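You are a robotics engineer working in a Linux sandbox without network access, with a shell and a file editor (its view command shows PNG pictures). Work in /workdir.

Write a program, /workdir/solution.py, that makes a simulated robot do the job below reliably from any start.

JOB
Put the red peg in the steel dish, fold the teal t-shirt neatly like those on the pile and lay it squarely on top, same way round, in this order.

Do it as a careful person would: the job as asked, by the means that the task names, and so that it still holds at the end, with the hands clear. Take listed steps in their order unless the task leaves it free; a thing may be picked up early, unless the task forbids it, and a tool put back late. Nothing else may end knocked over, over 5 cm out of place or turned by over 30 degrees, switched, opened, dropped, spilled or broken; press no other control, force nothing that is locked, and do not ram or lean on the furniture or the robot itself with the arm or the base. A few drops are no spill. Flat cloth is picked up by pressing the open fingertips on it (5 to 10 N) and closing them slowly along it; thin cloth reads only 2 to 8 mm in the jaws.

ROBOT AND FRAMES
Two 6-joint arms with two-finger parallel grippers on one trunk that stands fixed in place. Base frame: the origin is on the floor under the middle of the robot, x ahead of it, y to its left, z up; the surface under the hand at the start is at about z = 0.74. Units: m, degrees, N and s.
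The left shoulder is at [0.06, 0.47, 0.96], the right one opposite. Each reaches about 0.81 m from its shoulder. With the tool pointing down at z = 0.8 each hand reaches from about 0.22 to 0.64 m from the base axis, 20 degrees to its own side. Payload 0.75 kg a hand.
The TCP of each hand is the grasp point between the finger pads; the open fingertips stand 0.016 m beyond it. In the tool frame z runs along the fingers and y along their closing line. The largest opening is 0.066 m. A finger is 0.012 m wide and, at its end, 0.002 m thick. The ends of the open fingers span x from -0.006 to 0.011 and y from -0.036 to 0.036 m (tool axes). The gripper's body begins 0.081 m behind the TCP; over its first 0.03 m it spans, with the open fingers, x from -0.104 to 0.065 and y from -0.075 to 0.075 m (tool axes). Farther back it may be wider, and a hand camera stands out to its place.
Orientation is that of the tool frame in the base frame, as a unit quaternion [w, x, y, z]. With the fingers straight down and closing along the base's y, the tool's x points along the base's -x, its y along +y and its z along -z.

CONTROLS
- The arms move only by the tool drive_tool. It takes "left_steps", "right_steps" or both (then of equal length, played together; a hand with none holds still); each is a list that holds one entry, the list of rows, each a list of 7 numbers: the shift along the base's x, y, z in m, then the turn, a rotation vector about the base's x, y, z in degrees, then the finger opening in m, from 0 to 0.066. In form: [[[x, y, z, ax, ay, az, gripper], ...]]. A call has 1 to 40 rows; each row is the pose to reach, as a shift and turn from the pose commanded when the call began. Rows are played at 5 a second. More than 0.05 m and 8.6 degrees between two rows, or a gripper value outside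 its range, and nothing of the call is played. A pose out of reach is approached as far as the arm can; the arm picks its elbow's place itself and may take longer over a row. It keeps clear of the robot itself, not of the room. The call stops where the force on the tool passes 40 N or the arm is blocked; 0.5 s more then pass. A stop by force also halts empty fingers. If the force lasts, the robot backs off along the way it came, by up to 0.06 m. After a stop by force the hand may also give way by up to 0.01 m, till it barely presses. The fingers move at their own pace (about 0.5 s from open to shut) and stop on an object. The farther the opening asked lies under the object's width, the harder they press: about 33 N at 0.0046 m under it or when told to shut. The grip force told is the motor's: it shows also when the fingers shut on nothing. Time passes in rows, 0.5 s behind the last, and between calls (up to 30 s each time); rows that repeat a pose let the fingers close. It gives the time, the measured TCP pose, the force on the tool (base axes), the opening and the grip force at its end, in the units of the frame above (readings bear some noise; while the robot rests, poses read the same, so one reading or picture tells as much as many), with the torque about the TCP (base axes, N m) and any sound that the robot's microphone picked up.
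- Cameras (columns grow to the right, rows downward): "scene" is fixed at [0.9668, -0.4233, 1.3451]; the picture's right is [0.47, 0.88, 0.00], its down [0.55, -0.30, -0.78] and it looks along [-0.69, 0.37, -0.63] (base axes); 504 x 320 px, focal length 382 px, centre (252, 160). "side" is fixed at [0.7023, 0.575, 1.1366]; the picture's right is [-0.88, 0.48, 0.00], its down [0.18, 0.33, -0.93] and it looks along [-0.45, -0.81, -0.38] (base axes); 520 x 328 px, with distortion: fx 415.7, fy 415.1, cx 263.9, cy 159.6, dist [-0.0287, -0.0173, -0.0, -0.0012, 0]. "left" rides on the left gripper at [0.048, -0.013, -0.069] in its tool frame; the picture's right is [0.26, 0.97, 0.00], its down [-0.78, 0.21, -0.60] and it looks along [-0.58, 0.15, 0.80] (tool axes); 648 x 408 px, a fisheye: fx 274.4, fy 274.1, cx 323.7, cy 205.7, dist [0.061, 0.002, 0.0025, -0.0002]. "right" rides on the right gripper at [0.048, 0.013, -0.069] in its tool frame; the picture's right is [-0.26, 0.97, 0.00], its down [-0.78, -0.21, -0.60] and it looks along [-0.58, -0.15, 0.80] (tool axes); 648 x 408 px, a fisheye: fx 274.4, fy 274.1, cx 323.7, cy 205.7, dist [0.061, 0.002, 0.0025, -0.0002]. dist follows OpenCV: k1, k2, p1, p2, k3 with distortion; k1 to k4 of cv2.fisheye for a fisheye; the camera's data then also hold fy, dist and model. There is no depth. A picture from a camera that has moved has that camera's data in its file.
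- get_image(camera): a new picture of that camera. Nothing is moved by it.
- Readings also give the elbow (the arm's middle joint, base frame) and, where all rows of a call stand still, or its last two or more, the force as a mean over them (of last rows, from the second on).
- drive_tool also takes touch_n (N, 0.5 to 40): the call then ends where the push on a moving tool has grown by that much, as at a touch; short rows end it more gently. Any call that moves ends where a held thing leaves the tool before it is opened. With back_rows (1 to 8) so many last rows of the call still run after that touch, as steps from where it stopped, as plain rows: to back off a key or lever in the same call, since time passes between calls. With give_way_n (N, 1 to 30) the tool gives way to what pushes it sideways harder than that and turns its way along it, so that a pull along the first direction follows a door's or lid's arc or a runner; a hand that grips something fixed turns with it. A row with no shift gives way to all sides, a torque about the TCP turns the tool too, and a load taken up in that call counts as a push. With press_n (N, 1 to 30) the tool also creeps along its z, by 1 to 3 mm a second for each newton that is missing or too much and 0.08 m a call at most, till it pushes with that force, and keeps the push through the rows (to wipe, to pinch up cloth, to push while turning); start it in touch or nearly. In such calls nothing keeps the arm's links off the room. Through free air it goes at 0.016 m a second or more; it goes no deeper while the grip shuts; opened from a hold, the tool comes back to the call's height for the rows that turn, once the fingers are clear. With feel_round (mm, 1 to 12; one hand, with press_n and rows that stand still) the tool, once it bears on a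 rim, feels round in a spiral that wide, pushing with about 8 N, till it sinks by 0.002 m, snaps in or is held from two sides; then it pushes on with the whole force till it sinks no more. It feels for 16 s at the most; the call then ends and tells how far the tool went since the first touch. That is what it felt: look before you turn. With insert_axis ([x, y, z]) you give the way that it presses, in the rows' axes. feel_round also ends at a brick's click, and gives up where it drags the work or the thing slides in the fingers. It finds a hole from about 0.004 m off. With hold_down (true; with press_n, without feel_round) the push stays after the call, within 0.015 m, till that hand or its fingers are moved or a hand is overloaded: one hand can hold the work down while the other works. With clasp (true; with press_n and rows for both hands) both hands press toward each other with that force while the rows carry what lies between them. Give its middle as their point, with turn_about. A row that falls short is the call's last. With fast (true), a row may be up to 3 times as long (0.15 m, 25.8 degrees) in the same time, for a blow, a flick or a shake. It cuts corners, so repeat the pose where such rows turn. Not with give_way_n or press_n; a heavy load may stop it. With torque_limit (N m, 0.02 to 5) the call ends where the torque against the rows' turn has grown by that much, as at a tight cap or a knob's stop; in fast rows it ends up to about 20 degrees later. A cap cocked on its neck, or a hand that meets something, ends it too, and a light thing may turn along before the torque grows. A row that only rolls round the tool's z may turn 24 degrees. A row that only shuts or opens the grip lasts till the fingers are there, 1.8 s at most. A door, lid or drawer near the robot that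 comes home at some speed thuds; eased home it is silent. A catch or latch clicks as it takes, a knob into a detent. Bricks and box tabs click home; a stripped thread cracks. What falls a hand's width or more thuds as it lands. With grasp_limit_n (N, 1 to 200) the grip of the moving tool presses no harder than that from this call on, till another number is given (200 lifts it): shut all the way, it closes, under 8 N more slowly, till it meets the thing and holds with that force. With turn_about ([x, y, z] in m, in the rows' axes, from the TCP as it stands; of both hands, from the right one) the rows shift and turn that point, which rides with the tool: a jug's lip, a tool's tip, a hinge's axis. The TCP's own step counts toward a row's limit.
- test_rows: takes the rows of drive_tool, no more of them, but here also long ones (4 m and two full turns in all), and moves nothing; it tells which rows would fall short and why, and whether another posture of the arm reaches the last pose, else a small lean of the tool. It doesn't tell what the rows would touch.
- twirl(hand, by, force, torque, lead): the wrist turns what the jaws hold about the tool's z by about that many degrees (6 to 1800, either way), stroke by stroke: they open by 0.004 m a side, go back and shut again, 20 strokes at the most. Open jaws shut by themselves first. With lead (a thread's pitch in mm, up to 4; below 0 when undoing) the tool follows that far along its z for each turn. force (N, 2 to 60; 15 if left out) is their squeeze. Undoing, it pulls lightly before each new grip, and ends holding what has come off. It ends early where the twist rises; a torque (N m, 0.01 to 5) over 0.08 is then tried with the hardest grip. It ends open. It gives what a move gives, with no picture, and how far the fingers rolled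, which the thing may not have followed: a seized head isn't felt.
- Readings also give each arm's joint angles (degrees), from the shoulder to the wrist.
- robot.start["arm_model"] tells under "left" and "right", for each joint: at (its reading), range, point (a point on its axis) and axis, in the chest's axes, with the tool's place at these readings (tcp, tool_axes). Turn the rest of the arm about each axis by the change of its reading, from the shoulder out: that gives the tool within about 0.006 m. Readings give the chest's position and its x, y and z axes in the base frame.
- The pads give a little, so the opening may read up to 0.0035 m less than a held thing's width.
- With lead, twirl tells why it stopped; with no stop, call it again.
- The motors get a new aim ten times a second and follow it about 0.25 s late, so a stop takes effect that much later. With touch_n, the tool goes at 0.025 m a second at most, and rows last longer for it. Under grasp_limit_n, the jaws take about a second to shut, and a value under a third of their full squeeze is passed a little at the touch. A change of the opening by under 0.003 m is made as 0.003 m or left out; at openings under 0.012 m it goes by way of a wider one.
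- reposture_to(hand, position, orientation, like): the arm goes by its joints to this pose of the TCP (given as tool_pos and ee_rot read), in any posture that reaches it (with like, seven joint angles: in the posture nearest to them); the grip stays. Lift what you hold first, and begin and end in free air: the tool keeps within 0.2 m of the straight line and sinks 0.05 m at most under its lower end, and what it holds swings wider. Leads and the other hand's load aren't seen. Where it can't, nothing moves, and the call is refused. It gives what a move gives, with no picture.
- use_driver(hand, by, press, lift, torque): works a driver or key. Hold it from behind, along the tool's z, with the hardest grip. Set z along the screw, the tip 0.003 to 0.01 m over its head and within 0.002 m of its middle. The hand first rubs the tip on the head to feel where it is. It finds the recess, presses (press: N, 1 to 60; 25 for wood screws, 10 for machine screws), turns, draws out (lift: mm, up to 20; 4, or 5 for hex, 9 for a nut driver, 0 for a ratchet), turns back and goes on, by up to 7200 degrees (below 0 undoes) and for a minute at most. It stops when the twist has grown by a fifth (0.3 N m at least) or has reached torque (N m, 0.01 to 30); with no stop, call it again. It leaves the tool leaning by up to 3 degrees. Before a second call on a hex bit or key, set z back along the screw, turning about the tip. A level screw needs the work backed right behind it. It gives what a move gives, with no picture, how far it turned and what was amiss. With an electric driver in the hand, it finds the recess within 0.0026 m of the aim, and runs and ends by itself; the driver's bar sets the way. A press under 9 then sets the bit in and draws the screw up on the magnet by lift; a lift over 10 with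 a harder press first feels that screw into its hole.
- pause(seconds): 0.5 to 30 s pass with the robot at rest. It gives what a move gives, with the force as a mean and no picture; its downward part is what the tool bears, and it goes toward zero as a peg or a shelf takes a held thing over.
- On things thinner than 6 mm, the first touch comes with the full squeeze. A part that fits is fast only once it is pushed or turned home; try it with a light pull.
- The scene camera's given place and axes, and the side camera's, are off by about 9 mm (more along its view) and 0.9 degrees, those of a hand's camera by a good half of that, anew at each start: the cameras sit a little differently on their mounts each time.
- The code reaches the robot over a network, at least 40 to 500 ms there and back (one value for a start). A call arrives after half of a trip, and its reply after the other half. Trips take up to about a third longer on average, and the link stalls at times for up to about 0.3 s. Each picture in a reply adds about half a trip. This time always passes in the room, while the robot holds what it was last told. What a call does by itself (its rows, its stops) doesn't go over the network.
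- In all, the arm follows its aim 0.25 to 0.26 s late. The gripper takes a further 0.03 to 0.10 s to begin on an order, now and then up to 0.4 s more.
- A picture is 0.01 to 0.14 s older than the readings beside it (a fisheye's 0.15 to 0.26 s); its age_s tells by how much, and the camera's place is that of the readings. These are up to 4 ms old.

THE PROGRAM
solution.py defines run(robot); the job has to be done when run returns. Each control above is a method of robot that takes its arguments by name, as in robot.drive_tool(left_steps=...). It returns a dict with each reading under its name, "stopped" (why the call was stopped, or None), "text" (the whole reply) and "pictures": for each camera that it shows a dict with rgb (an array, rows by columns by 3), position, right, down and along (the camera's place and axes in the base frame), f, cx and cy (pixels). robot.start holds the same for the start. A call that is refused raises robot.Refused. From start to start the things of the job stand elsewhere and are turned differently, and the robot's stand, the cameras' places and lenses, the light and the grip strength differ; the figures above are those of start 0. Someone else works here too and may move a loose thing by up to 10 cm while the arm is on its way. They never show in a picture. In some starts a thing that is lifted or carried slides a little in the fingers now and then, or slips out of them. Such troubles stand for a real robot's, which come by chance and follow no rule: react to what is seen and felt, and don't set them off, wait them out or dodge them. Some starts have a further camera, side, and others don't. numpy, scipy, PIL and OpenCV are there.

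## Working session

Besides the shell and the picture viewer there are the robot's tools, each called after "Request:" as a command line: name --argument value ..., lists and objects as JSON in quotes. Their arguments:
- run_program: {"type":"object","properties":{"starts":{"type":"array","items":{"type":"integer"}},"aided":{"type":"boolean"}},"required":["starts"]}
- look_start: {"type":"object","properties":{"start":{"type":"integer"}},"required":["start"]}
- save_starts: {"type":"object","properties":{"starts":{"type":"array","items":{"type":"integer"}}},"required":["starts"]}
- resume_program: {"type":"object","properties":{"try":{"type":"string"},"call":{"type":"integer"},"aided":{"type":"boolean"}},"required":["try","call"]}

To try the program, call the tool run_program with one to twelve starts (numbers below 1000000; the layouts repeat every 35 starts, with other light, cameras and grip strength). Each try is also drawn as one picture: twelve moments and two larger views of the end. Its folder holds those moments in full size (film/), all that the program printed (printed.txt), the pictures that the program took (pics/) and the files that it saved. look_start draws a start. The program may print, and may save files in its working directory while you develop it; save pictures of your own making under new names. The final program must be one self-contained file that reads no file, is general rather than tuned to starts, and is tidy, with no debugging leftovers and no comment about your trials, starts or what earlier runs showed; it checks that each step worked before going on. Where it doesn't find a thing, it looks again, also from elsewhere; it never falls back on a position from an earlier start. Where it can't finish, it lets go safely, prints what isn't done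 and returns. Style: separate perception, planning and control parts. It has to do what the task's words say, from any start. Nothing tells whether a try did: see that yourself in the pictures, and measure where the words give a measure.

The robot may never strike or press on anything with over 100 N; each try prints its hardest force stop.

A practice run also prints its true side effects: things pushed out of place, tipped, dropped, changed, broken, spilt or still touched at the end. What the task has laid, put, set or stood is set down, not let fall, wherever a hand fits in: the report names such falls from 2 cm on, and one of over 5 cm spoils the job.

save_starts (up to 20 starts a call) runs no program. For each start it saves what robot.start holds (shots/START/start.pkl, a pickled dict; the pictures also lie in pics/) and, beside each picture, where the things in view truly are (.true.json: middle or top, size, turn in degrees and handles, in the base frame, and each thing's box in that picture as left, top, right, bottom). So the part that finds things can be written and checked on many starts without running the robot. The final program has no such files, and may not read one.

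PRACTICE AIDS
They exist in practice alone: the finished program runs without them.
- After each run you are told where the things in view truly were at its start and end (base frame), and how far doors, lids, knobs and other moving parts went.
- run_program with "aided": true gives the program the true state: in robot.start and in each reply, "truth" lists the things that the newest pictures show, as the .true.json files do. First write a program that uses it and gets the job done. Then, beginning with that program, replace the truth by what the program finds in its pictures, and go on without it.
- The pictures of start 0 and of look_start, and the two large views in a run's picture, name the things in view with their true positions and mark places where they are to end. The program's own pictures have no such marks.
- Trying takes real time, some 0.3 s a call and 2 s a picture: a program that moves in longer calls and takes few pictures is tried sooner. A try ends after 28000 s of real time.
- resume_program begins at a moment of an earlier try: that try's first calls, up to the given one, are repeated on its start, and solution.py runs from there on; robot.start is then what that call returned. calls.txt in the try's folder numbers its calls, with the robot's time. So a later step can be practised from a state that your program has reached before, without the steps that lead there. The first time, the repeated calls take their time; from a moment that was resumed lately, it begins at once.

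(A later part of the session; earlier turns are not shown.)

View /workdir/viz/m1.png

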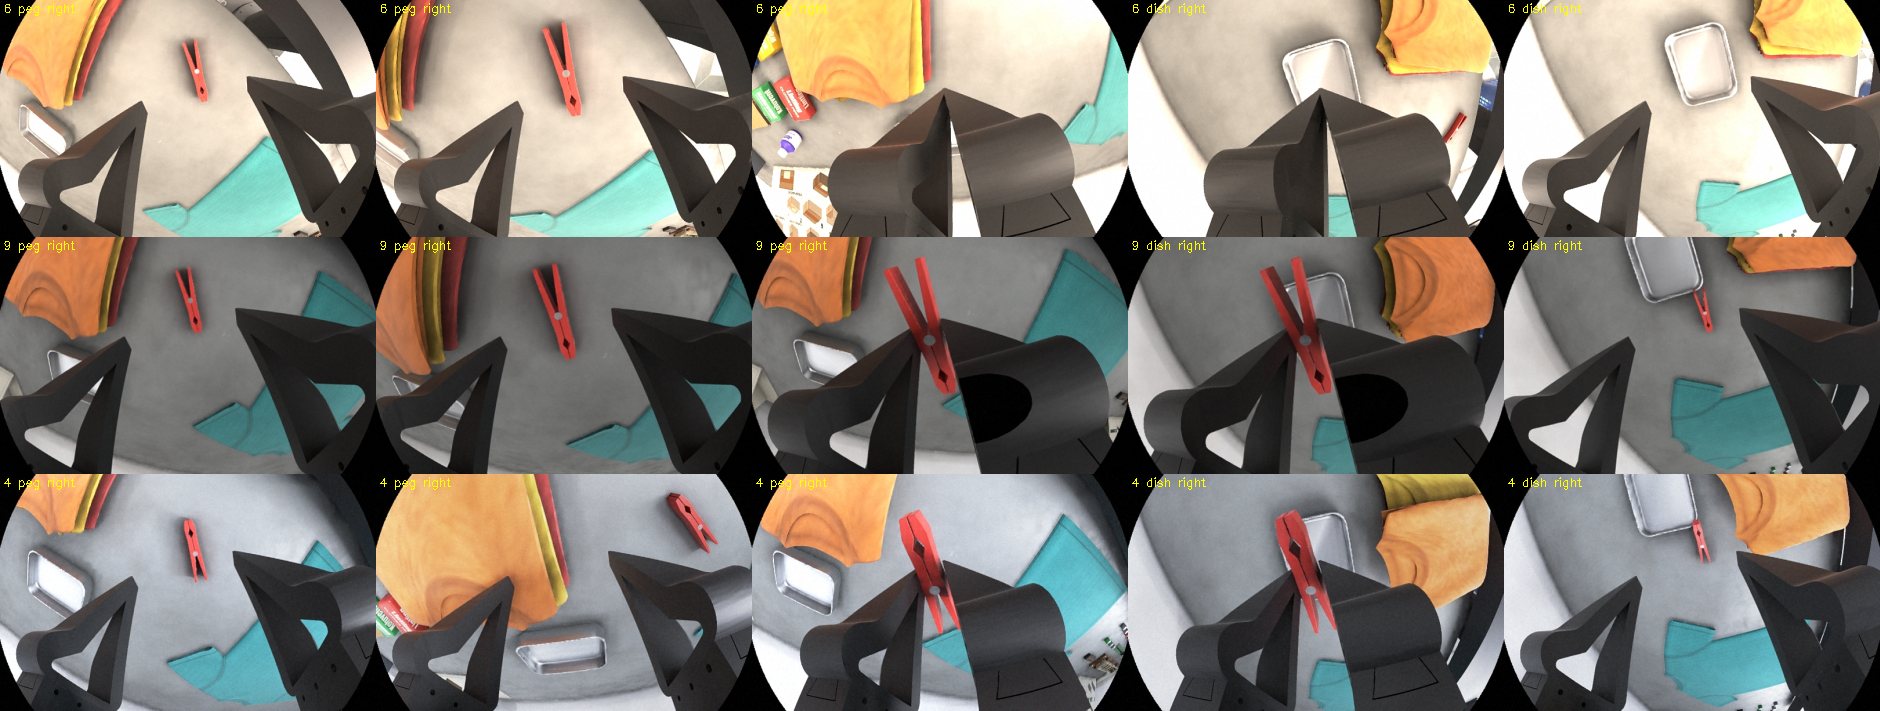

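```bash
cd /workdir && ls && wc -l src/*.py dev/*.py tools/* && cat src/00_head.py src/10_see.py
```

```text
dev
pics
runs
shots
solution.py
src
src_old9
start0
tools
viz
   165 src/00_head.py
   347 src/10_see.py
    75 src/11_things.py
   130 src/20_plan.py
   143 src/30_ctl.py
   206 src/40_job.py
    18 dev/common.py
    60 dev/dbg.py
    27 dev/e1.py
    19 dev/e2.py
    46 dev/e3.py
    65 dev/e4.py
    11 dev/e5.py
    34 dev/fold.py
    46 dev/lib0.py
    64 dev/lib1.py
   134 dev/lib2.py
     1 dev/starts.py
     1 dev/var.py
    80 dev/x1.py
    34 dev/x2.py
    40 tools/dry.py
    30 tools/fingerfit.py
    40 tools/fingerfit2.py
    28 tools/fitcam.py
    61 tools/geo.py
    25 tools/kin.py
     8 tools/load.py
     2 tools/mk.sh
    19 tools/montage.py
    16 tools/pinchres.py
    10 tools/show.py
     4 tools/stubs.py
    14 tools/t_cal.py
    20 tools/t_cal2.py
    10 tools/t_smoke.py
     6 tools/t_things.py
    14 tools/tab.py
    22 tools/top.py
    14 tools/views.py
  2089 total
"""Put the red peg in the steel dish, fold the teal t-shirt and lay it on the pile.

Parts: geometry, perception (pictures to outlines), planning (outlines to hand paths),
control (hand paths to robot calls) and the job itself, which checks each step.
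"""
from collections import namedtuple

import cv2
import numpy as np
from scipy.ndimage import map_coordinates
from scipy.optimize import least_squares
from scipy.spatial.transform import Rotation

HANDS = ("left", "right")
TABLE = 0.74
OPEN = 0.066


class GiveUp(Exception):
    """The job cannot be carried on."""


# ======================================================================================
# Geometry
# ======================================================================================

Pose = namedtuple("Pose", "tcp axes opening")
FINGERTIP = np.array([0.0043, 0.0, 0.016])


def turn(rotation_vector):
    return Rotation.from_rotvec(rotation_vector, degrees=True).as_matrix()


def turn_between(start, end):
    return Rotation.from_matrix(end @ start.T).as_rotvec(degrees=True)


def heading(degrees):
    return np.array([np.cos(np.radians(degrees)), np.sin(np.radians(degrees))])


def bearing(vector):
    return np.degrees(np.arctan2(vector[1], vector[0]))


def wrap(degrees, period=360.0):
    return (degrees + period / 2) % period - period / 2


class Frame:
    """A place and a direction on the table: s runs along it and t to its left."""

    def __init__(self, origin, angle):
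        self.origin = np.array(origin[:2], float)
        self.angle = float(angle)
        self.along = heading(angle)
        self.across = heading(angle + 90)

    def __call__(self, s, t):
        return self.origin + s * self.along + t * self.across

    def place(self, points):
        return self.origin + np.asarray(points) @ np.array([self.along, self.across])

    def local(self, points):
        return (np.asarray(points)[..., :2] - self.origin) @ np.array([self.along, self.across]).T

    def moved(self, s, t, angle=0.0, pivot=(0.0, 0.0)):
        """This frame turned about one of its own points and shifted along its own axes."""
        centre = self(pivot[0] + s, pivot[1] + t)
        return Frame(centre - Frame((0, 0), self.angle + angle)(*pivot), self.angle + angle)


def rectangle(s0, s1, t0, t1):
    return np.array([(s0, t0), (s1, t0), (s1, t1), (s0, t1)])


def rounded_rectangle(length, width, radius):
    corners = rectangle(radius - length / 2, length / 2 - radius, radius - width / 2, width / 2 - radius)
    return np.array([corner + radius * heading(180 + 90 * i + angle)
                     for i, corner in enumerate(corners) for angle in range(0, 91, 30)])


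def cut(polygon, start, end):
    """The part of a polygon to the left of the line through two points."""
    offset, line = polygon - start, np.subtract(end, start)
    side = line[0] * offset[:, 1] - line[1] * offset[:, 0]
    kept = []
    for a, b, side_a, side_b in zip(polygon, np.roll(polygon, -1, 0), side, np.roll(side, -1)):
        if side_a >= 0:
            kept.append(a)
        if side_a * side_b < 0:
            kept.append(a + (b - a) * side_a / (side_a - side_b))
    return np.array(kept) if len(kept) > 2 else polygon


def outside_by(points, polygon):
    """Signed distance of points from an anticlockwise polygon, positive outside it."""
    edge = np.roll(polygon, -1, 0) - polygon
    offset = points[:, None] - polygon
    share = np.clip((offset * edge).sum(-1) / ((edge * edge).sum(-1) + 1e-12), 0, 1)
    gap = np.linalg.norm(offset - share[..., None] * edge, axis=-1).min(1)
    straddles = (offset[..., 1] >= 0) != (offset[..., 1] >= edge[:, 1])
    left_of = (edge[:, 0] * offset[..., 1] - edge[:, 1] * offset[..., 0]) * edge[:, 1] > 0
    return np.where((straddles & left_of).sum(1) % 2 == 1, -gap, gap)


class Chain:
    """An arm's kinematics, from the model that the robot gives."""

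    JOINTS = [0, 1, 3, 4, 5, 6]

    def __init__(self, start, hand):
        model, chest = start["arm_model"][hand], np.array(start["chest position"])
        self.zero, self.limits, self.points, self.axes = (
            np.array(model[key], float)[self.JOINTS] for key in ("at", "range", "point", "axis"))
        self.points += chest
        self.axes /= np.linalg.norm(self.axes, axis=1, keepdims=True)
        self.tcp = np.array(model["tcp"]) + chest
        self.tool = Rotation.from_matrix(np.array(model["tool_axes"]).T).as_matrix()

    def forward(self, joints):
        """The TCP, the tool's axes and their change (m and rad) for a radian of each joint."""
        rotation, shift, axes, points = np.eye(3), np.zeros(3), [], []
        for axis, point, step in zip(self.axes, self.points, turn(self.axes * (joints - self.zero)[:, None])):
            axes.append(rotation @ axis)
            points.append(rotation @ point + shift)
            shift = shift + rotation @ (point - step @ point)
            rotation = rotation @ step
        tcp = rotation @ self.tcp + shift
        return tcp, rotation @ self.tool, np.vstack([np.cross(axes, tcp - np.array(points)).T, np.array(axes).T])

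    def inverse(self, pose, joints):
        """Joint angles near the given ones for a pose, and by how far they miss it."""
        weight = np.repeat([1.0, 0.2], 3)
        for _ in range(60):
            tcp, axes, jacobian = self.forward(joints)
            miss = np.r_[pose.tcp - tcp, np.radians(turn_between(axes, pose.axes))] * weight
            if np.linalg.norm(miss) < 1e-4:
                break
            jacobian = jacobian * weight[:, None]
            pull = jacobian.T @ miss
            free = np.where(pull > 0, joints < self.limits[:, 1], joints > self.limits[:, 0])
            jacobian = jacobian * free
            damping = 1e-4 + 0.2 * np.linalg.norm(miss)
            step = np.degrees(np.linalg.solve(jacobian.T @ jacobian + damping * np.eye(6), jacobian.T @ miss))
            joints = np.clip(joints + step * min(1, 10 / np.abs(step).max()), *self.limits.T)
        return joints, np.linalg.norm(miss)


def nudged(pose, change):
    """A pose changed by a shift (m) and a turn (rad)."""
    return Pose(pose.tcp + change[:3], turn(np.degrees(change[3:])) @ pose.axes, pose.opening)


def raised(pose, height):
    return pose._replace(tcp=pose.tcp + [0, 0, height])


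def blend(a, b, share):
    return Pose(a.tcp + share * (b.tcp - a.tcp), turn(share * turn_between(a.axes, b.axes)) @ a.axes,
                a.opening + share * (b.opening - a.opening))


# ======================================================================================
# Perception
# ======================================================================================

# A finger's outline near its end, and a hull of all of it, from its inner face (tool axes).
FINGER_EDGES = np.array([[(-0.0145, 0.0037, -0.025), (-0.0005, 0, 0.016)],
                         [(-0.0005, 0, 0.016), (0.009, 0, 0.016)],
                         [(0.009, 0.002, 0.016), (0.0183, 0.0167, -0.025)]])
FINGER_HULLS = (
    np.vstack([FINGER_EDGES.reshape(-1, 3), [(-0.032, 0.008, -0.075), (0.026, 0.03, -0.06), (0.026, 0.006, -0.06)]]),
    np.array([(x, y, z) for x in (-0.02, 0.021) for y, z in
              ((0.012, -0.025), (0.021, -0.024), (0.04, -0.03), (0.052, -0.05), (0.05, -0.08), (0.01, -0.08))]))

# The right half of a t-shirt's outline, from the middle of its hem to the nape.
HALF_SHIRT = np.array([(0, 0), (0, -0.167), (0.261, -0.167), (0.247, -0.207), (0.338, -0.259), (0.347, -0.253),
                       (0.40, -0.167), (0.438, -0.072), (0.452, -0.054), (0.442, -0.04), (0.437, -0.02), (0.436, 0)])
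SHIRT = np.vstack([HALF_SHIRT, HALF_SHIRT[-2:0:-1] * [1, -1]])


class HandEye:
    """How a hand and its camera truly lie, against what the motors tell."""

    # Likely sizes of the joints' offsets and of their sag (degrees), and of the arm's own shift (m).
    SPREADS = [1, 1, 1, 2.5, 2, 2.5] + [0.7, 0.7, 0.7, 1.0] + [0.006] * 3

    def __init__(self):
        self.values = np.zeros(len(self.SPREADS))
        self.mount = np.zeros(3)

    def error(self, jacobian):
        offsets = self.values[:6] + np.r_[0, self.values[6:10], 0] * jacobian[2] / 0.4
        return jacobian @ np.radians(offsets) + np.r_[self.values[10:], 0, 0, 0]


class View:
    """One picture of a hand's fisheye camera."""

    def __init__(self, picture, reading, jacobian, eye):
        self.rgb = picture["rgb"]
        self.reading, self.jacobian, self.eye = reading, jacobian, eye
        self.focal = np.array([picture["f"], picture.get("fy", picture["f"])])
        self.centre = np.array([picture["cx"], picture["cy"]])
        self.distortion = np.array(picture["dist"][:4])
        self.lens = (np.array(picture["position"]) - reading.tcp) @ reading.axes
        self.lens_axes = np.array([picture[key] for key in ("right", "down", "along")]) @ reading.axes
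        self.colour = cv2.GaussianBlur(self.rgb.astype(np.float32), (0, 0), 0.8)
        self._clear = None

    @property
    def pose(self):
        return nudged(self.reading, self.eye.error(self.jacobian))

    def _bend(self, angle):
        return 1 + sum(k * angle ** (2 * i + 2) for i, k in enumerate(self.distortion))

    def pixels_of_tool(self, points):
        ray = (points - self.lens - self.eye.mount) @ self.lens_axes.T
        radius = np.maximum(np.linalg.norm(ray[..., :2], axis=-1, keepdims=True), 1e-9)
        angle = np.minimum(np.arctan2(radius, ray[..., 2:]), 1.9)
        return ray[..., :2] / radius * angle * self._bend(angle) * self.focal + self.centre

    def pixels(self, points):
        pose = self.pose
        return self.pixels_of_tool((points - pose.tcp) @ pose.axes)

    def tool_rays(self, pixels):
        flat = (pixels - self.centre) / self.focal
        bent = np.maximum(np.linalg.norm(flat, axis=-1, keepdims=True), 1e-9)
        angle = bent
        for _ in range(6):
            angle = bent / self._bend(angle)
        return np.concatenate([flat / bent * np.sin(angle), np.cos(angle)], -1) @ self.lens_axes

    def cast(self, tool_rays):
        """The lens's place and these rays in the base frame."""
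        pose = self.pose
        return pose.tcp + pose.axes @ (self.lens + self.eye.mount), tool_rays @ pose.axes.T

    @property
    def clear(self):
        """Mask of the pixels that show neither the own fingers nor the lens's dark rim."""
        if self._clear is None:
            hidden = np.zeros(self.rgb.shape[:2], np.uint8)
            share = np.linspace(0, 1, 7)[:, None, None, None]
            for hull in FINGER_HULLS:
                for side in (-1, 1):
                    corners = (hull + [0, self.reading.opening / 2, 0]) * [1, side, 1]
                    lines = (corners[:, None] * share + corners * (1 - share)).reshape(-1, 3)
                    cv2.fillConvexPoly(hidden, cv2.convexHull(self.pixels_of_tool(lines).astype(np.int32)), 1)
            rows, columns = np.indices(hidden.shape)
            hidden[np.hypot(columns - self.centre[0], rows - self.centre[1]) > 0.48 * hidden.shape[1]] = 1
            hidden[[0, -1]] = 1
            self._clear = cv2.dilate(hidden, np.ones((11, 11))) == 0
        return self._clear

    def teal(self):
        red, green, blue = np.moveaxis(self.colour, -1, 0)
        return (np.minimum(green, blue) - red) / (green + 12) > 0.2

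    def red(self):
        red, green, blue = np.moveaxis(self.colour, -1, 0)
        return (red - np.maximum(green, blue) > 0.26 * (red + 12)) & (green - blue < 0.3 * (red - blue))

    def warm(self):
        red, _, blue = np.moveaxis(self.colour, -1, 0)
        return red - blue > 0.33 * (red + 12)

    def glints(self):
        """How far each pixel is on a thin, bright and colourless line (0 to 1)."""
        light = np.log(self.colour.mean(-1) + 10)
        ridge = cv2.morphologyEx(light, cv2.MORPH_TOPHAT, cv2.getStructuringElement(cv2.MORPH_ELLIPSE, (11, 11)))
        coloured = cv2.dilate((self.warm() | self.teal()).astype(np.uint8), np.ones((7, 7))) > 0
        return np.where(coloured, 0, np.clip(ridge / 0.15 - 0.3, 0, 1))

    def border(self, mask, count=300):
        """Rays (tool axes) through the border of a mask's large blobs, where nothing hides it."""
        contours = cv2.findContours(mask.astype(np.uint8), cv2.RETR_EXTERNAL, cv2.CHAIN_APPROX_NONE)[0]
        points = np.vstack([c[:, 0] for c in contours if cv2.contourArea(c) > 300] + [np.zeros((0, 2), int)])
        value = self.colour.max(-1)
        robot = (value < 0.45 * np.median(value[self.clear])) & ~mask
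        robot = cv2.dilate(cv2.morphologyEx(robot.astype(np.uint8), cv2.MORPH_OPEN, np.ones((7, 7))), np.ones((9, 9)))
        points = points[(self.clear & (robot == 0))[points[:, 1], points[:, 0]]]
        rays = self.tool_rays(points.astype(float))
        rays = rays[self.cast(rays)[1][:, 2] < -0.25]
        return rays[::max(1, len(rays) // count)]

    def sample(self, image, points):
        """An image's values at points of the room, and whether each is in plain sight."""
        pixel = np.round(self.pixels(points)).astype(int)
        column = np.clip(pixel[..., 0], 0, image.shape[1] - 1)
        row = np.clip(pixel[..., 1], 0, image.shape[0] - 1)
        return image[row, column], self.clear[row, column]


def on_level(lens, rays, z):
    return lens[:2] + rays[..., :2] * (z - lens[2]) / np.minimum(rays[..., 2:], -0.05)


def lifted(points, z):
    return np.concatenate([points, np.full_like(points[..., :1], z)], -1)


def find_mount(views):
    """The camera's offset on its hand, from where the open fingers show against the brighter room."""
    view = views[0]
    light = np.log(np.max([v.colour.max(-1) for v in views], 0) + 10)
    share = np.linspace(0.08, 0.92, 12)[:, None]
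    points, normals = [], []
    for side in (-1, 1):
        edges = (FINGER_EDGES + [0, view.reading.opening / 2, 0]) * [1, side, 1]
        inside = view.pixels_of_tool(edges.mean((0, 1)))
        for start, end in edges:
            points.append(start + share * (end - start))
            pixel = view.pixels_of_tool(points[-1])
            normal = np.gradient(pixel, axis=0)[:, ::-1] * [1, -1]
            normal *= np.sign(((pixel - inside) * normal).sum(1, keepdims=True))
            normals.append(normal / np.linalg.norm(normal, axis=1, keepdims=True))
    points, normals = np.vstack(points), np.vstack(normals)
    grid = np.indices((9, 9, 9)).reshape(3, -1).T - 4
    offset = np.zeros(3)
    for step, reach in ((0.0025, 5.0), (0.001, 2.5), (0.0004, 1.5)):
        offsets = offset + grid * step
        pixel = view.pixels_of_tool(points - offsets[:, None])
        outer, inner = (map_coordinates(light, np.moveaxis((pixel + k * normals)[..., ::-1], -1, 0), order=1,
                                        mode="nearest") for k in (reach, -reach))
        score = np.clip(outer - inner, -0.6, 0.6).mean(1) - 160 * (offsets ** 2).sum(1)
        offset = offsets[score.argmax()]
    return view.eye.mount + offset


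class Plan:
    """A grid over the table, on which what several views show is put together."""

    def __init__(self, frame=Frame((0, 0), 0), s=(0.1, 0.86), t=(-0.7, 0.6), cell=0.004):
        self.frame, self.cell = frame, cell
        self.local = np.stack(np.meshgrid(np.arange(*s, cell), np.arange(*t, cell), indexing="ij"), -1)
        self.points = frame.place(self.local)

    def votes(self, views, masks, z):
        """From 1 where all views show their mask to -1 where none does; 0 where unseen."""
        total, weight = np.zeros((2, *self.points.shape[:2]))
        points = lifted(self.points, z)
        for view, mask in zip(views, masks):
            hit, seen = view.sample(mask, points)
            ray = points - view.cast(np.zeros(3))[0]
            share = seen * (np.abs(ray[..., 2]) / np.linalg.norm(ray, axis=-1)) ** 4
            total += share * (2.0 * hit - 1)
            weight += share
        return (total / (weight + 0.01)).astype(np.float32)

    def stamp(self, polygon, angle, line=0.0):
        """A polygon, or its edge as a line so wide, drawn round the middle of a kernel that sums to 1."""
        half = int((np.linalg.norm(polygon, axis=1).max() + line) / self.cell) + 2
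        kernel = np.zeros((2 * half + 1,) * 2, np.float32)
        corners = Frame((0, 0), angle - self.frame.angle).place(polygon) / self.cell + half
        corners = [np.round(16 * corners[:, ::-1]).astype(np.int32)]
        if line:
            cv2.polylines(kernel, corners, True, 1, round(line / self.cell), shift=4)
        else:
            cv2.fillPoly(kernel, corners, 1, shift=4)
        return kernel / kernel.sum()

    def best(self, scores_at, angles):
        """The frame with the highest score among all cells and angles, and that score."""
        best = (None, -np.inf)
        for angle in angles:
            scores = scores_at(angle)
            cell = np.unravel_index(scores.argmax(), scores.shape)
            if scores[cell] > best[1]:
                best = (Frame(self.points[cell], angle), float(scores[cell]))
        return best

    def best_match(self, votes, polygon, angles):
        """The frame in which a polygon covers the votes best."""
        middle = (polygon.max(0) + polygon.min(0)) / 2
        frame, _ = self.best(lambda angle: mean_under(self.stamp(polygon - middle, angle), votes), angles)
        return frame.moved(*-middle)


def mean_under(kernel, grid):
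    return cv2.filter2D(grid, -1, kernel, borderType=cv2.BORDER_CONSTANT)


def plan_round(spot, reach, cell):
    return Plan(Frame(spot, 0), (-reach, reach), (-reach, reach), cell)


def misses(view, rays, frame, polygon, height=0.0, base=TABLE):
    """By about how many pixels rays pass outside the silhouette of a polygon of some height."""
    lens, rays = view.cast(rays)
    levels = (0.002,) if height == 0 else np.linspace(0.002, height - 0.002, 2 + int(height / 0.02))
    gap = np.min([outside_by(frame.local(on_level(lens, rays, base + z)), polygon) for z in levels], 0)
    return gap * view.focal[0] * np.abs(rays[:, 2]) ** 1.5 / (lens[2] - base)


def fit(errors, spreads, widths=(12, 4, 1.5)):
    """Values near zero (within their spreads) that make most of the pixel errors small."""
    spreads = np.array(spreads, float)
    values = np.zeros(len(spreads))
    for width in widths:
        def residuals(x):
            error = errors(x * spreads)
            return np.r_[0.3 * np.sign(error) * np.sqrt(np.log1p((error / width) ** 2)) * 1.5, x]
        values = least_squares(residuals, values, diff_step=None, max_nfev=25, xtol=1e-3, ftol=1e-4).x
    return values * spreads


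def calibrate(views, eyes):
    """Find the spread-out shirt and both hands' errors together; gives it and the fit's quality."""
    masks = [view.teal() for view in views]
    plan = Plan()
    guess = plan.best_match(plan.votes(views, masks, TABLE), SHIRT, range(-180, 180, 6))
    borders = [view.border(mask, 120) for view, mask in zip(views, masks)]

    def adopt(x):
        for eye, values in zip(eyes, np.split(x[4:], len(eyes))):
            eye.values = values
        return guess.moved(x[0], x[1], x[2], (0.22, 0)), 1 + x[3]

    def errors(x):
        frame, scale = adopt(x)
        return np.concatenate([misses(v, b, frame, SHIRT * scale) for v, b in zip(views, borders)])

    x = fit(errors, [0.05, 0.05, 10, 0.01] + HandEye.SPREADS * len(eyes))
    return Garment(*adopt(x)), np.mean(np.abs(errors(x)) < 2.5)


class Garment:
    """The shirt as it lies: its frame (at the middle of the hem, toward the collar) and its folds.

    A fold is told by where it passes the two ends of the part that is left: "left" and "right" by
    their t at the hem and at the shoulder, "waist" by its s at the right and at the left.
    """

    def __init__(self, frame, scale, folds=None):
        self.frame, self.scale, self.folds = frame, scale, dict(folds or {})
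        self.length = SHIRT[:, 0].max() * scale

    def but(self, frame=None, **folds):
        return Garment(frame or self.frame, self.scale, {**self.folds, **folds})

    def folded(self, width, length):
        """This shirt as it lies when it is folded to a size."""
        return self.but(left=np.full(2, width / 2), right=np.full(2, -width / 2), waist=np.full(2, self.length - length))

    @property
    def width(self):
        return np.mean(self.folds["left"] - self.folds["right"])

    @property
    def folded_length(self):
        return self.length - np.mean(self.folds["waist"])

    @property
    def middle(self):
        """The frame at the middle of the folded shirt."""
        return self.frame.moved(self.length - self.folded_length / 2, np.mean([self.folds["left"], self.folds["right"]]))

    @property
    def thickness(self):
        return (0.0, 0.010, 0.012, 0.028)[len(self.folds)]

    @property
    def outline(self):
        outline = SHIRT * self.scale
        for name, (a, b) in self.folds.items():
            line = {"left": ((self.length, b), (0, a)), "right": ((0, a), (self.length, b)),
                    "waist": ((b, 0.1), (a, -0.1))}[name]
            outline = cut(outline, *line)
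        return outline


def align(views, guess, near=None, reach=0.03, slack=0.015, base=TABLE):
    """Fit a garment to what the views show, or only round one of its points; gives it and the fit's quality."""
    pivot = guess.outline.mean(0) if near is None else np.array(near)
    borders = []
    for view in views:
        rays = view.border(view.teal(), 600)
        if near is not None:
            rays = rays[np.linalg.norm(guess.frame.local(on_level(*view.cast(rays), base)) - pivot, axis=1) < 0.1]
        borders.append(rays[::max(1, len(rays) // 200)])
    if sum(map(len, borders)) < 20:
        return guess, 0.0

    def adopt(x):
        folds = {name: fold + x[3 + 2 * i:5 + 2 * i] for i, (name, fold) in enumerate(guess.folds.items())}
        return guess.but(guess.frame.moved(*x[:3], pivot), **folds)

    def errors(x):
        shirt = adopt(x)
        outline = shirt.outline
        return np.concatenate([misses(view, rays, shirt.frame, outline, shirt.thickness, base)
                               for view, rays in zip(views, borders)])

    spreads = [reach, reach, 8 if near is None else 2] + [slack] * 2 * len(guess.folds)
    x = fit(errors, spreads, (15, 5, 2) if near is None else (25, 8, 4))
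    return adopt(x), np.mean(np.abs(errors(x)) < (4 if near is None else 8))


def search(views, guess, angles=range(-30, 31, 3)):
    """Find a garment anywhere on the table, turned about as guessed."""
    plan = Plan()
    votes = plan.votes(views, [view.teal() for view in views], TABLE + guess.thickness / 2)
    frame = plan.best_match(votes, guess.outline, [guess.frame.angle + angle for angle in angles])
    return align(views, guess.but(frame))
```

```bash
cd /workdir && cat src/11_things.py src/20_plan.py src/30_ctl.py
```

```text
PEG = rectangle(-0.038, 0.038, -0.008, 0.008)
PEG_HEIGHT = 0.016
DISH_RIM = rounded_rectangle(0.127, 0.097, 0.02)
DISH_HEIGHT = 0.027


def find_peg(views, near=None, floor=TABLE):
    """The frame of a thin red thing with nothing warm-coloured round it, or None."""
    plan = Plan(cell=0.003) if near is None else plan_round(near, 0.16, 0.0015)
    z = floor + PEG_HEIGHT / 2
    red = plan.votes(views, [view.red() for view in views], z)
    warm = np.maximum(plan.votes(views, [view.warm() for view in views], z) + 0.3, 0)
    frame, score = plan.best(lambda angle: mean_under(plan.stamp(PEG, angle), red)
                             - 1.5 * mean_under(plan.stamp(PEG * [1.5, 3.0], angle, 0.006), warm), range(0, 180, 10))
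    if score < 0.1:
        return None
    points = plan.points[(red > -0.2) & (outside_by(frame.local(plan.points).reshape(-1, 2), PEG) < 0.012)
                         .reshape(red.shape)]
    frame = Frame(points.mean(0), bearing(np.linalg.svd(points - points.mean(0), full_matrices=False)[2][0]))
    low, high = np.percentile(frame.local(points), (2, 98), axis=0)
    return frame.moved(*(low + high) / 2)


def find_dish(views, near=None):
    """The frame of the steel dish, by its gleaming rim, or None."""
    plan = Plan(cell=0.003) if near is None else plan_round(near, 0.2, 0.0015)
    blur = 0.8 if near is None else 1.2
    rim = cv2.GaussianBlur(plan.votes(views, [view.glints() for view in views], TABLE + DISH_HEIGHT), (0, 0), blur)
    frame, score = plan.best(lambda angle: mean_under(plan.stamp(DISH_RIM, angle, 0.003), rim)
                             - mean_under(plan.stamp(DISH_RIM * 1.3, angle, 0.006), rim), range(0, 180, 4))
    find_dish.score = score
    return frame if score > 0.4 else None


class Pile:
    """The pile's top shirt, as a folded garment, and the level that it offers."""

    def __init__(self, shirt, top):
        self.shirt, self.top = shirt, top


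def find_pile(views, scale, known=None):
    """Find the pile and measure its shirts, or find a known pile again; None if it is not seen."""
    masks = [view.warm() for view in views]
    shirt = Garment(None, scale).folded(0.19 * scale, 0.23 * scale) if known is None else known.shirt
    height = 0.06 if known is None else known.top - TABLE
    plan = Plan()
    guess = plan.best_match(plan.votes(views, masks, TABLE + height - 0.01), shirt.outline, range(-180, 180, 4))
    middle = shirt.outline.mean(0)
    borders = []
    for view, mask in zip(views, masks):
        rays = view.border(mask, 600)
        rays = rays[outside_by(guess.local(on_level(*view.cast(rays), TABLE + height / 2)), shirt.outline) < 0.06]
        borders.append(rays[::max(1, len(rays) // 120)])
    if sum(map(len, borders)) < 40:
        return None

    def adopt(x, frame):
        sized = shirt.folded(shirt.width + x[3], shirt.folded_length + x[4])
        return Pile(sized.but(frame.moved(*x[:3], middle)), TABLE + height + x[5])

    def errors(x, frame):
        pile = adopt(x, frame)
        return np.concatenate([misses(view, rays, pile.shirt.frame, pile.shirt.outline, pile.top - TABLE)
                               for view, rays in zip(views, borders)])

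    spreads = [0.03, 0.03, 8] + ([0.01, 0.01, 0.015] if known is None else [0.001] * 3)
    fits = []
    for frame in (guess, guess.moved(0, 0, 180, (shirt.length - shirt.folded_length / 2, 0))):
        x = fit(lambda x: errors(x, frame), spreads, (10, 4))
        fits.append((np.mean(1 / (1 + (errors(x, frame) / 3) ** 2)), adopt(x, frame)))
    quality, pile = max(fits, key=lambda pair: pair[0])
    find_pile.score = [round(f[0], 2) for f in fits]
    return pile if quality > 0.4 else None

# ======================================================================================
# Planning
# ======================================================================================

SHOULDERS = {"left": np.array([0.06, 0.47, 0.96]), "right": np.array([0.06, -0.47, 0.96])}
# The arm's links, its elbow's lowest place from the shoulder (out, up) and the front edge of the base (x, z).
FOREARM, STRETCH, HAND_LENGTH = 0.299, 0.58, 0.194
LOW_ELBOW = (0.284, 0.115)
BASE_EDGE = (0.168, 0.905)
GRIPPER_BODY = np.array([(x, side * y, z) for x, y in ((-0.104, 0.04), (-0.03, 0.075), (0.065, 0.075))
                         for side in (-1, 1) for z in (-0.081, -0.111)])


def overreach(hand, pose):
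    """By how far a pose lies beyond the arm's easy reach."""
    wrist = pose.tcp - HAND_LENGTH * pose.axes[:, 2] - SHOULDERS[hand]
    drop = max(LOW_ELBOW[1] - wrist[2] + 0.012, 0)
    return max(np.linalg.norm(wrist) - STRETCH, np.hypot(np.hypot(*wrist[:2]) - LOW_ELBOW[0], drop) - FOREARM)


def meets_base(pose):
    corners = pose.tcp + GRIPPER_BODY @ pose.axes.T
    return ((corners[:, 0] < BASE_EDGE[0]) & (corners[:, 2] < BASE_EDGE[1])).any()


def tip_pose(spot, height, axes, opening):
    """The pose with the fingertips over a spot and the lowest of them so high above the table."""
    rise = 0.005 * abs(axes[2, 0]) + opening / 2 * abs(axes[2, 1])
    return Pose(np.r_[spot, TABLE + height + rise] - axes @ FINGERTIP, axes, opening)


def tool_axes(yaw, tilt=0.0, lean=0.0):
    """Fingers down, with the camera facing yaw; tilt swings them that way and lean to the left of it."""
    return Rotation.from_euler("ZYX", [yaw, -tilt, lean], degrees=True).as_matrix() @ np.diag([-1.0, 1.0, -1.0])


def hand_pose(spot, height, yaw, tilt=0.0, lean=0.0, opening=OPEN):
    return tip_pose(spot, height, tool_axes(yaw, tilt, lean), opening)


def reaching_pose(hand, spot, height, axes, opening=0.0):
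    """Like tip_pose, but slanted as far as is needed to reach the spot or to keep off the base."""
    away = heading(bearing(spot - SHOULDERS[hand][:2]))
    pose = tip_pose(spot, height, axes, opening)
    for _ in range(32):
        if overreach(hand, pose) > 0:
            slant = [away[1], -away[0], 0]
        elif meets_base(pose):
            slant = [0, 1, 0]
        else:
            break
        pose = tip_pose(spot, height, turn(slant) @ pose.axes, opening)
    return pose


def look_pose(hand, spot, yaw=0.0, height=0.3, opening=OPEN):
    """A pose from which the hand's camera shows the surroundings of a spot."""
    spot = np.array(spot) - 0.05 * height * heading(yaw)
    while overreach(hand, hand_pose(spot, height, yaw, -8)) > 0:
        spot = spot - 0.005 * heading(bearing(spot - SHOULDERS[hand][:2]))
    while meets_base(hand_pose(spot, height, yaw, -8)):
        spot = spot + [0.005, 0]
    return hand_pose(spot, height, yaw, -8, opening=opening)


def slide_paths(start, end, spots, yaws, height):
    """Paths of fingertips that press on cloth and take it from one frame to another."""
    pivot = np.mean(list(spots.values()), 0)
    angle = wrap(end.angle - start.angle)
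    shift = start.local(end(*pivot)) - pivot
    shares = np.linspace(0, 1, 1 + int(max(2, np.linalg.norm(shift) / 0.02, abs(angle) / 5.5)))
    frames = [start.moved(*shift * share, angle * share, pivot) for share in shares]
    return {hand: [reaching_pose(hand, frame(*(spot + 0.02 * share * (spot - pivot))), height,
                                 tool_axes(yaws[hand] + angle * share)) for frame, share in zip(frames, shares)]
            for hand, spot in spots.items()}


class EdgeGrip:
    """A pinch across the cloth's edge: one finger pins the cloth, the other sweeps the edge against it.

    The camera faces along the edge, to the left (facing 1) or the right (-1) of the inward direction.
    """

    def __init__(self, hand, edge, inward, facing, bite, level=0.0, lean=0.0, sweep=0.015):
        self.hand, self.edge, self.inward, self.facing = hand, np.array(edge), inward, facing
        self.level, self.lean, self.opening = level, lean, min(bite + sweep, OPEN)
        self.spot = self.edge + bite * heading(inward)
        self.tilt = 0.0
        while self.tilt < 24 and overreach(hand, self.at_edge(0.0)) > 0:
            self.tilt += 1

    def axes(self, tilt, lean, twist=0.0):
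        """A positive lean points the fingers inward."""
        return tool_axes(self.inward + twist + 90 * self.facing, tilt, -self.facing * lean)

    def at_edge(self, height, shut=0.0):
        opening = self.opening * (1 - shut)
        return tip_pose(self.spot - opening / 2 * heading(self.inward), self.level + height,
                        self.axes(self.tilt, self.lean), opening)

    def carry(self, points, leans, twists=0.0, tilts=0.0):
        """Poses through points (x, y, height), the lean and the twist changing evenly between two values."""
        angles = (np.linspace(*np.broadcast_to(pair, 2), len(points)) for pair in (tilts, leans, twists))
        return [reaching_pose(self.hand, point[:2], point[2], self.axes(*angle))
                for point, *angle in zip(np.array(points), *angles)]


def arch(start, end, rise, heights):
    """Points on half an ellipse from one spot to another."""
    angles = np.linspace(0, np.pi, 13)[1:]
    shares = (1 - np.cos(angles)) / 2
    lift = rise * np.linalg.norm(end - start) / 2 * np.sin(angles)
    return np.c_[start + shares[:, None] * (end - start), np.interp(shares, (0, 1), heights) + lift]


def descent(start, end, heights, sag):
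    """Points from over one spot down to another, on a quarter ellipse or, with a sag of 1, on its chord."""
    shares = np.linspace(0, 1, 11)
    forward = np.sin(shares * np.pi / 2) * (1 - sag) + shares * sag
    down = (1 - np.cos(shares * np.pi / 2)) * (1 - sag) + shares * sag
    return np.c_[start + forward[:, None] * (end - start), np.interp(down, (0, 1), heights)]


def release_path(pose, direction, opening, comb):
    """Open a little, comb the cloth's edge flat along a direction and rise."""
    tcp = pose.tcp + [0, 0, opening / 2 * abs(pose.axes[2, 1])]
    steps = [(0, 0)] * 3 + [(comb * share, 0) for share in (1 / 3, 2 / 3, 1)] + [(comb, 0.025), (comb, 0.06)]
    return [Pose(tcp + np.r_[along * direction, up], pose.axes, opening) for along, up in steps]


# ======================================================================================
# Control
# ======================================================================================

class Arm:
    """One arm: where it is, where it is aimed, and what must be commanded to get it there."""

    # The joints trail their command by about this much (degrees), as their friction holds them back.
    LAG = np.array([0.25, 1.1, 0.9, 0.7, 0.6, 0.5])
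    # A pressing hand stays behind its command by this much (m) times the square of its reach (m).
    GIVE = 0.065

    def __init__(self, hand, start):
        self.hand = hand
        self.chain = Chain(start, hand)
        self.eye = HandEye()
        self.read(start)
        self.lag = np.zeros(6)
        self.sent = self.reading
        self.stay()

    def read(self, reply):
        w, x, y, z = reply[self.hand + "_ee_rot"]
        self.reading = Pose(np.array(reply[self.hand + "_tool_pos"], float),
                            Rotation.from_quat([x, y, z, w]).as_matrix(),
                            float(np.clip(reply[self.hand + "_width"], 0, OPEN)))
        self.joints = np.array(reply[self.hand + "_joint angles"], float)[Chain.JOINTS]
        self.jacobian = self.chain.forward(self.joints)[2]
        self.force = np.array(reply[self.hand + "_wrist_force"])

    @property
    def pose(self):
        return nudged(self.reading, self.eye.error(self.jacobian))

    @property
    def tip(self):
        pose = self.pose
        return pose.tcp + pose.axes @ FINGERTIP

    def stay(self, opening=None):
        """Aim at where the hand is."""
        self.aim = self.pose._replace(opening=self.reading.opening if opening is None else opening)
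        self.aim_joints, self.aim_jacobian = self.joints, self.jacobian

    def command_for(self, pose):
        """Aim at the next pose; gives the command that makes up for the arm's errors and friction."""
        told = nudged(pose, -self.eye.error(self.aim_jacobian))
        joints = self.chain.inverse(told, self.aim_joints)[0]
        self.lag = np.clip(self.lag + 2 * (joints - self.aim_joints), -self.LAG, self.LAG)
        self.aim, self.aim_joints, self.aim_jacobian = pose, joints, self.chain.forward(joints)[2]
        return nudged(pose, self.aim_jacobian @ np.radians(self.lag) - self.eye.error(self.aim_jacobian))

    def rows_for(self, poses):
        origin, rows = self.sent, []
        for pose in poses:
            command = self.command_for(pose)
            shift, twist = command.tcp - self.sent.tcp, turn_between(self.sent.axes, command.axes)
            shift *= min(1, 0.049 / (np.linalg.norm(shift) + 1e-9))
            twist *= min(1, 8.4 / (np.linalg.norm(twist) + 1e-9))
            self.sent = nudged(self.sent, np.r_[shift, np.radians(twist)])
            rows.append([*map(float, self.sent.tcp - origin.tcp), *map(float, turn_between(origin.axes, self.sent.axes)),
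                         float(np.clip(pose.opening, 0, OPEN))])
        return rows

    def learn(self, share):
        """Let later commands make up for a share of what the hand has missed its command by."""
        felt = nudged(self.reading, self.aim_jacobian @ np.radians(self.lag))
        miss = np.r_[felt.tcp - self.sent.tcp, np.radians(turn_between(self.sent.axes, felt.axes))]
        self.sent = nudged(self.sent, share * miss)

    def note_press(self):
        """Take in that pressing has carried the command on, beyond what the fingers touch."""
        along = self.sent.axes[:, 2]
        depth = self.GIVE * self.jacobian[2, 1] ** 2
        self.sent = self.sent._replace(tcp=self.sent.tcp + along * (depth - (self.sent.tcp - self.reading.tcp) @ along))


class Rig:
    """Both arms and their cameras."""

    def __init__(self, robot):
        self.robot = robot
        self.arms = {hand: Arm(hand, robot.start) for hand in HANDS}

    def __getitem__(self, hand):
        return self.arms[hand]

    def _note(self, reply):
        self.reply = reply
        for arm in self.arms.values():
            arm.read(reply)

    def view(self, hand, reply=None):
        reply = reply or self.robot.get_image(camera=hand)
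        self.shown = reply
        arm = self[hand]
        return View(reply["pictures"][hand], arm.reading, arm.jacobian, arm.eye)

    def look(self, poses):
        """Take hands to poses and give what their cameras show there."""
        self.move(poses)
        return [self.view(hand) for hand in poses]

    def move(self, paths, step=0.045, twist=8.0, trust=0.6, **options):
        """Move hands together along lists of poses of equal length; tells whether they got through."""
        paths = {hand: [self[hand].aim] + (path if isinstance(path, list) else [path]) for hand, path in paths.items()}
        poses = {hand: [] for hand in paths}
        for legs in zip(*(zip(path, path[1:]) for path in paths.values())):
            count = int(np.ceil(max(1, *(np.linalg.norm(b.tcp - a.tcp) / step for a, b in legs),
                                    *(np.linalg.norm(turn_between(a.axes, b.axes)) / twist for a, b in legs)) - 1e-6))
            for hand, (a, b) in zip(paths, legs):
                poses[hand] += [blend(a, b, (k + 1) / count) for k in range(count)]
        for first in range(0, len(poses[next(iter(poses))]), 40):
            steps = {hand + "_steps": [self[hand].rows_for(poses[hand][first:first + 40])] for hand in poses}
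            self._note(self.robot.drive_tool(**steps, **options))
            halted = bool(self.reply["stopped"]) or "out of reach" in self.reply["text"]
            for hand in poses:
                if halted:
                    self[hand].stay(self[hand].aim.opening)
                    self[hand].learn(1.0)
                elif "press_n" in options:
                    self[hand].note_press()
                else:
                    self[hand].learn(trust)
            if halted:
                return False
        return True

    def press_along(self, paths, force=7.0):
        """Come down to the paths' first poses, then follow the paths with a steady push."""
        self.move({hand: raised(path[0], 0.012) for hand, path in paths.items()})
        self.move({hand: path[0] for hand, path in paths.items()}, step=0.01, trust=0.0)
        return self.move({hand: [path[0]] * 4 + path for hand, path in paths.items()}, press_n=force)

    def rise(self, hands, height, opening=None):
        """Lift hands straight up, with the same opening or another."""
        aims = {hand: self[hand].aim if opening is None else self[hand].aim._replace(opening=opening) for hand in hands}
        return self.move({hand: raised(aim, height) for hand, aim in aims.items()}, step=0.03, trust=0.9)

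    def holds_cloth(self, hand):
        return 0.0008 < self[hand].reading.opening < 0.02
```

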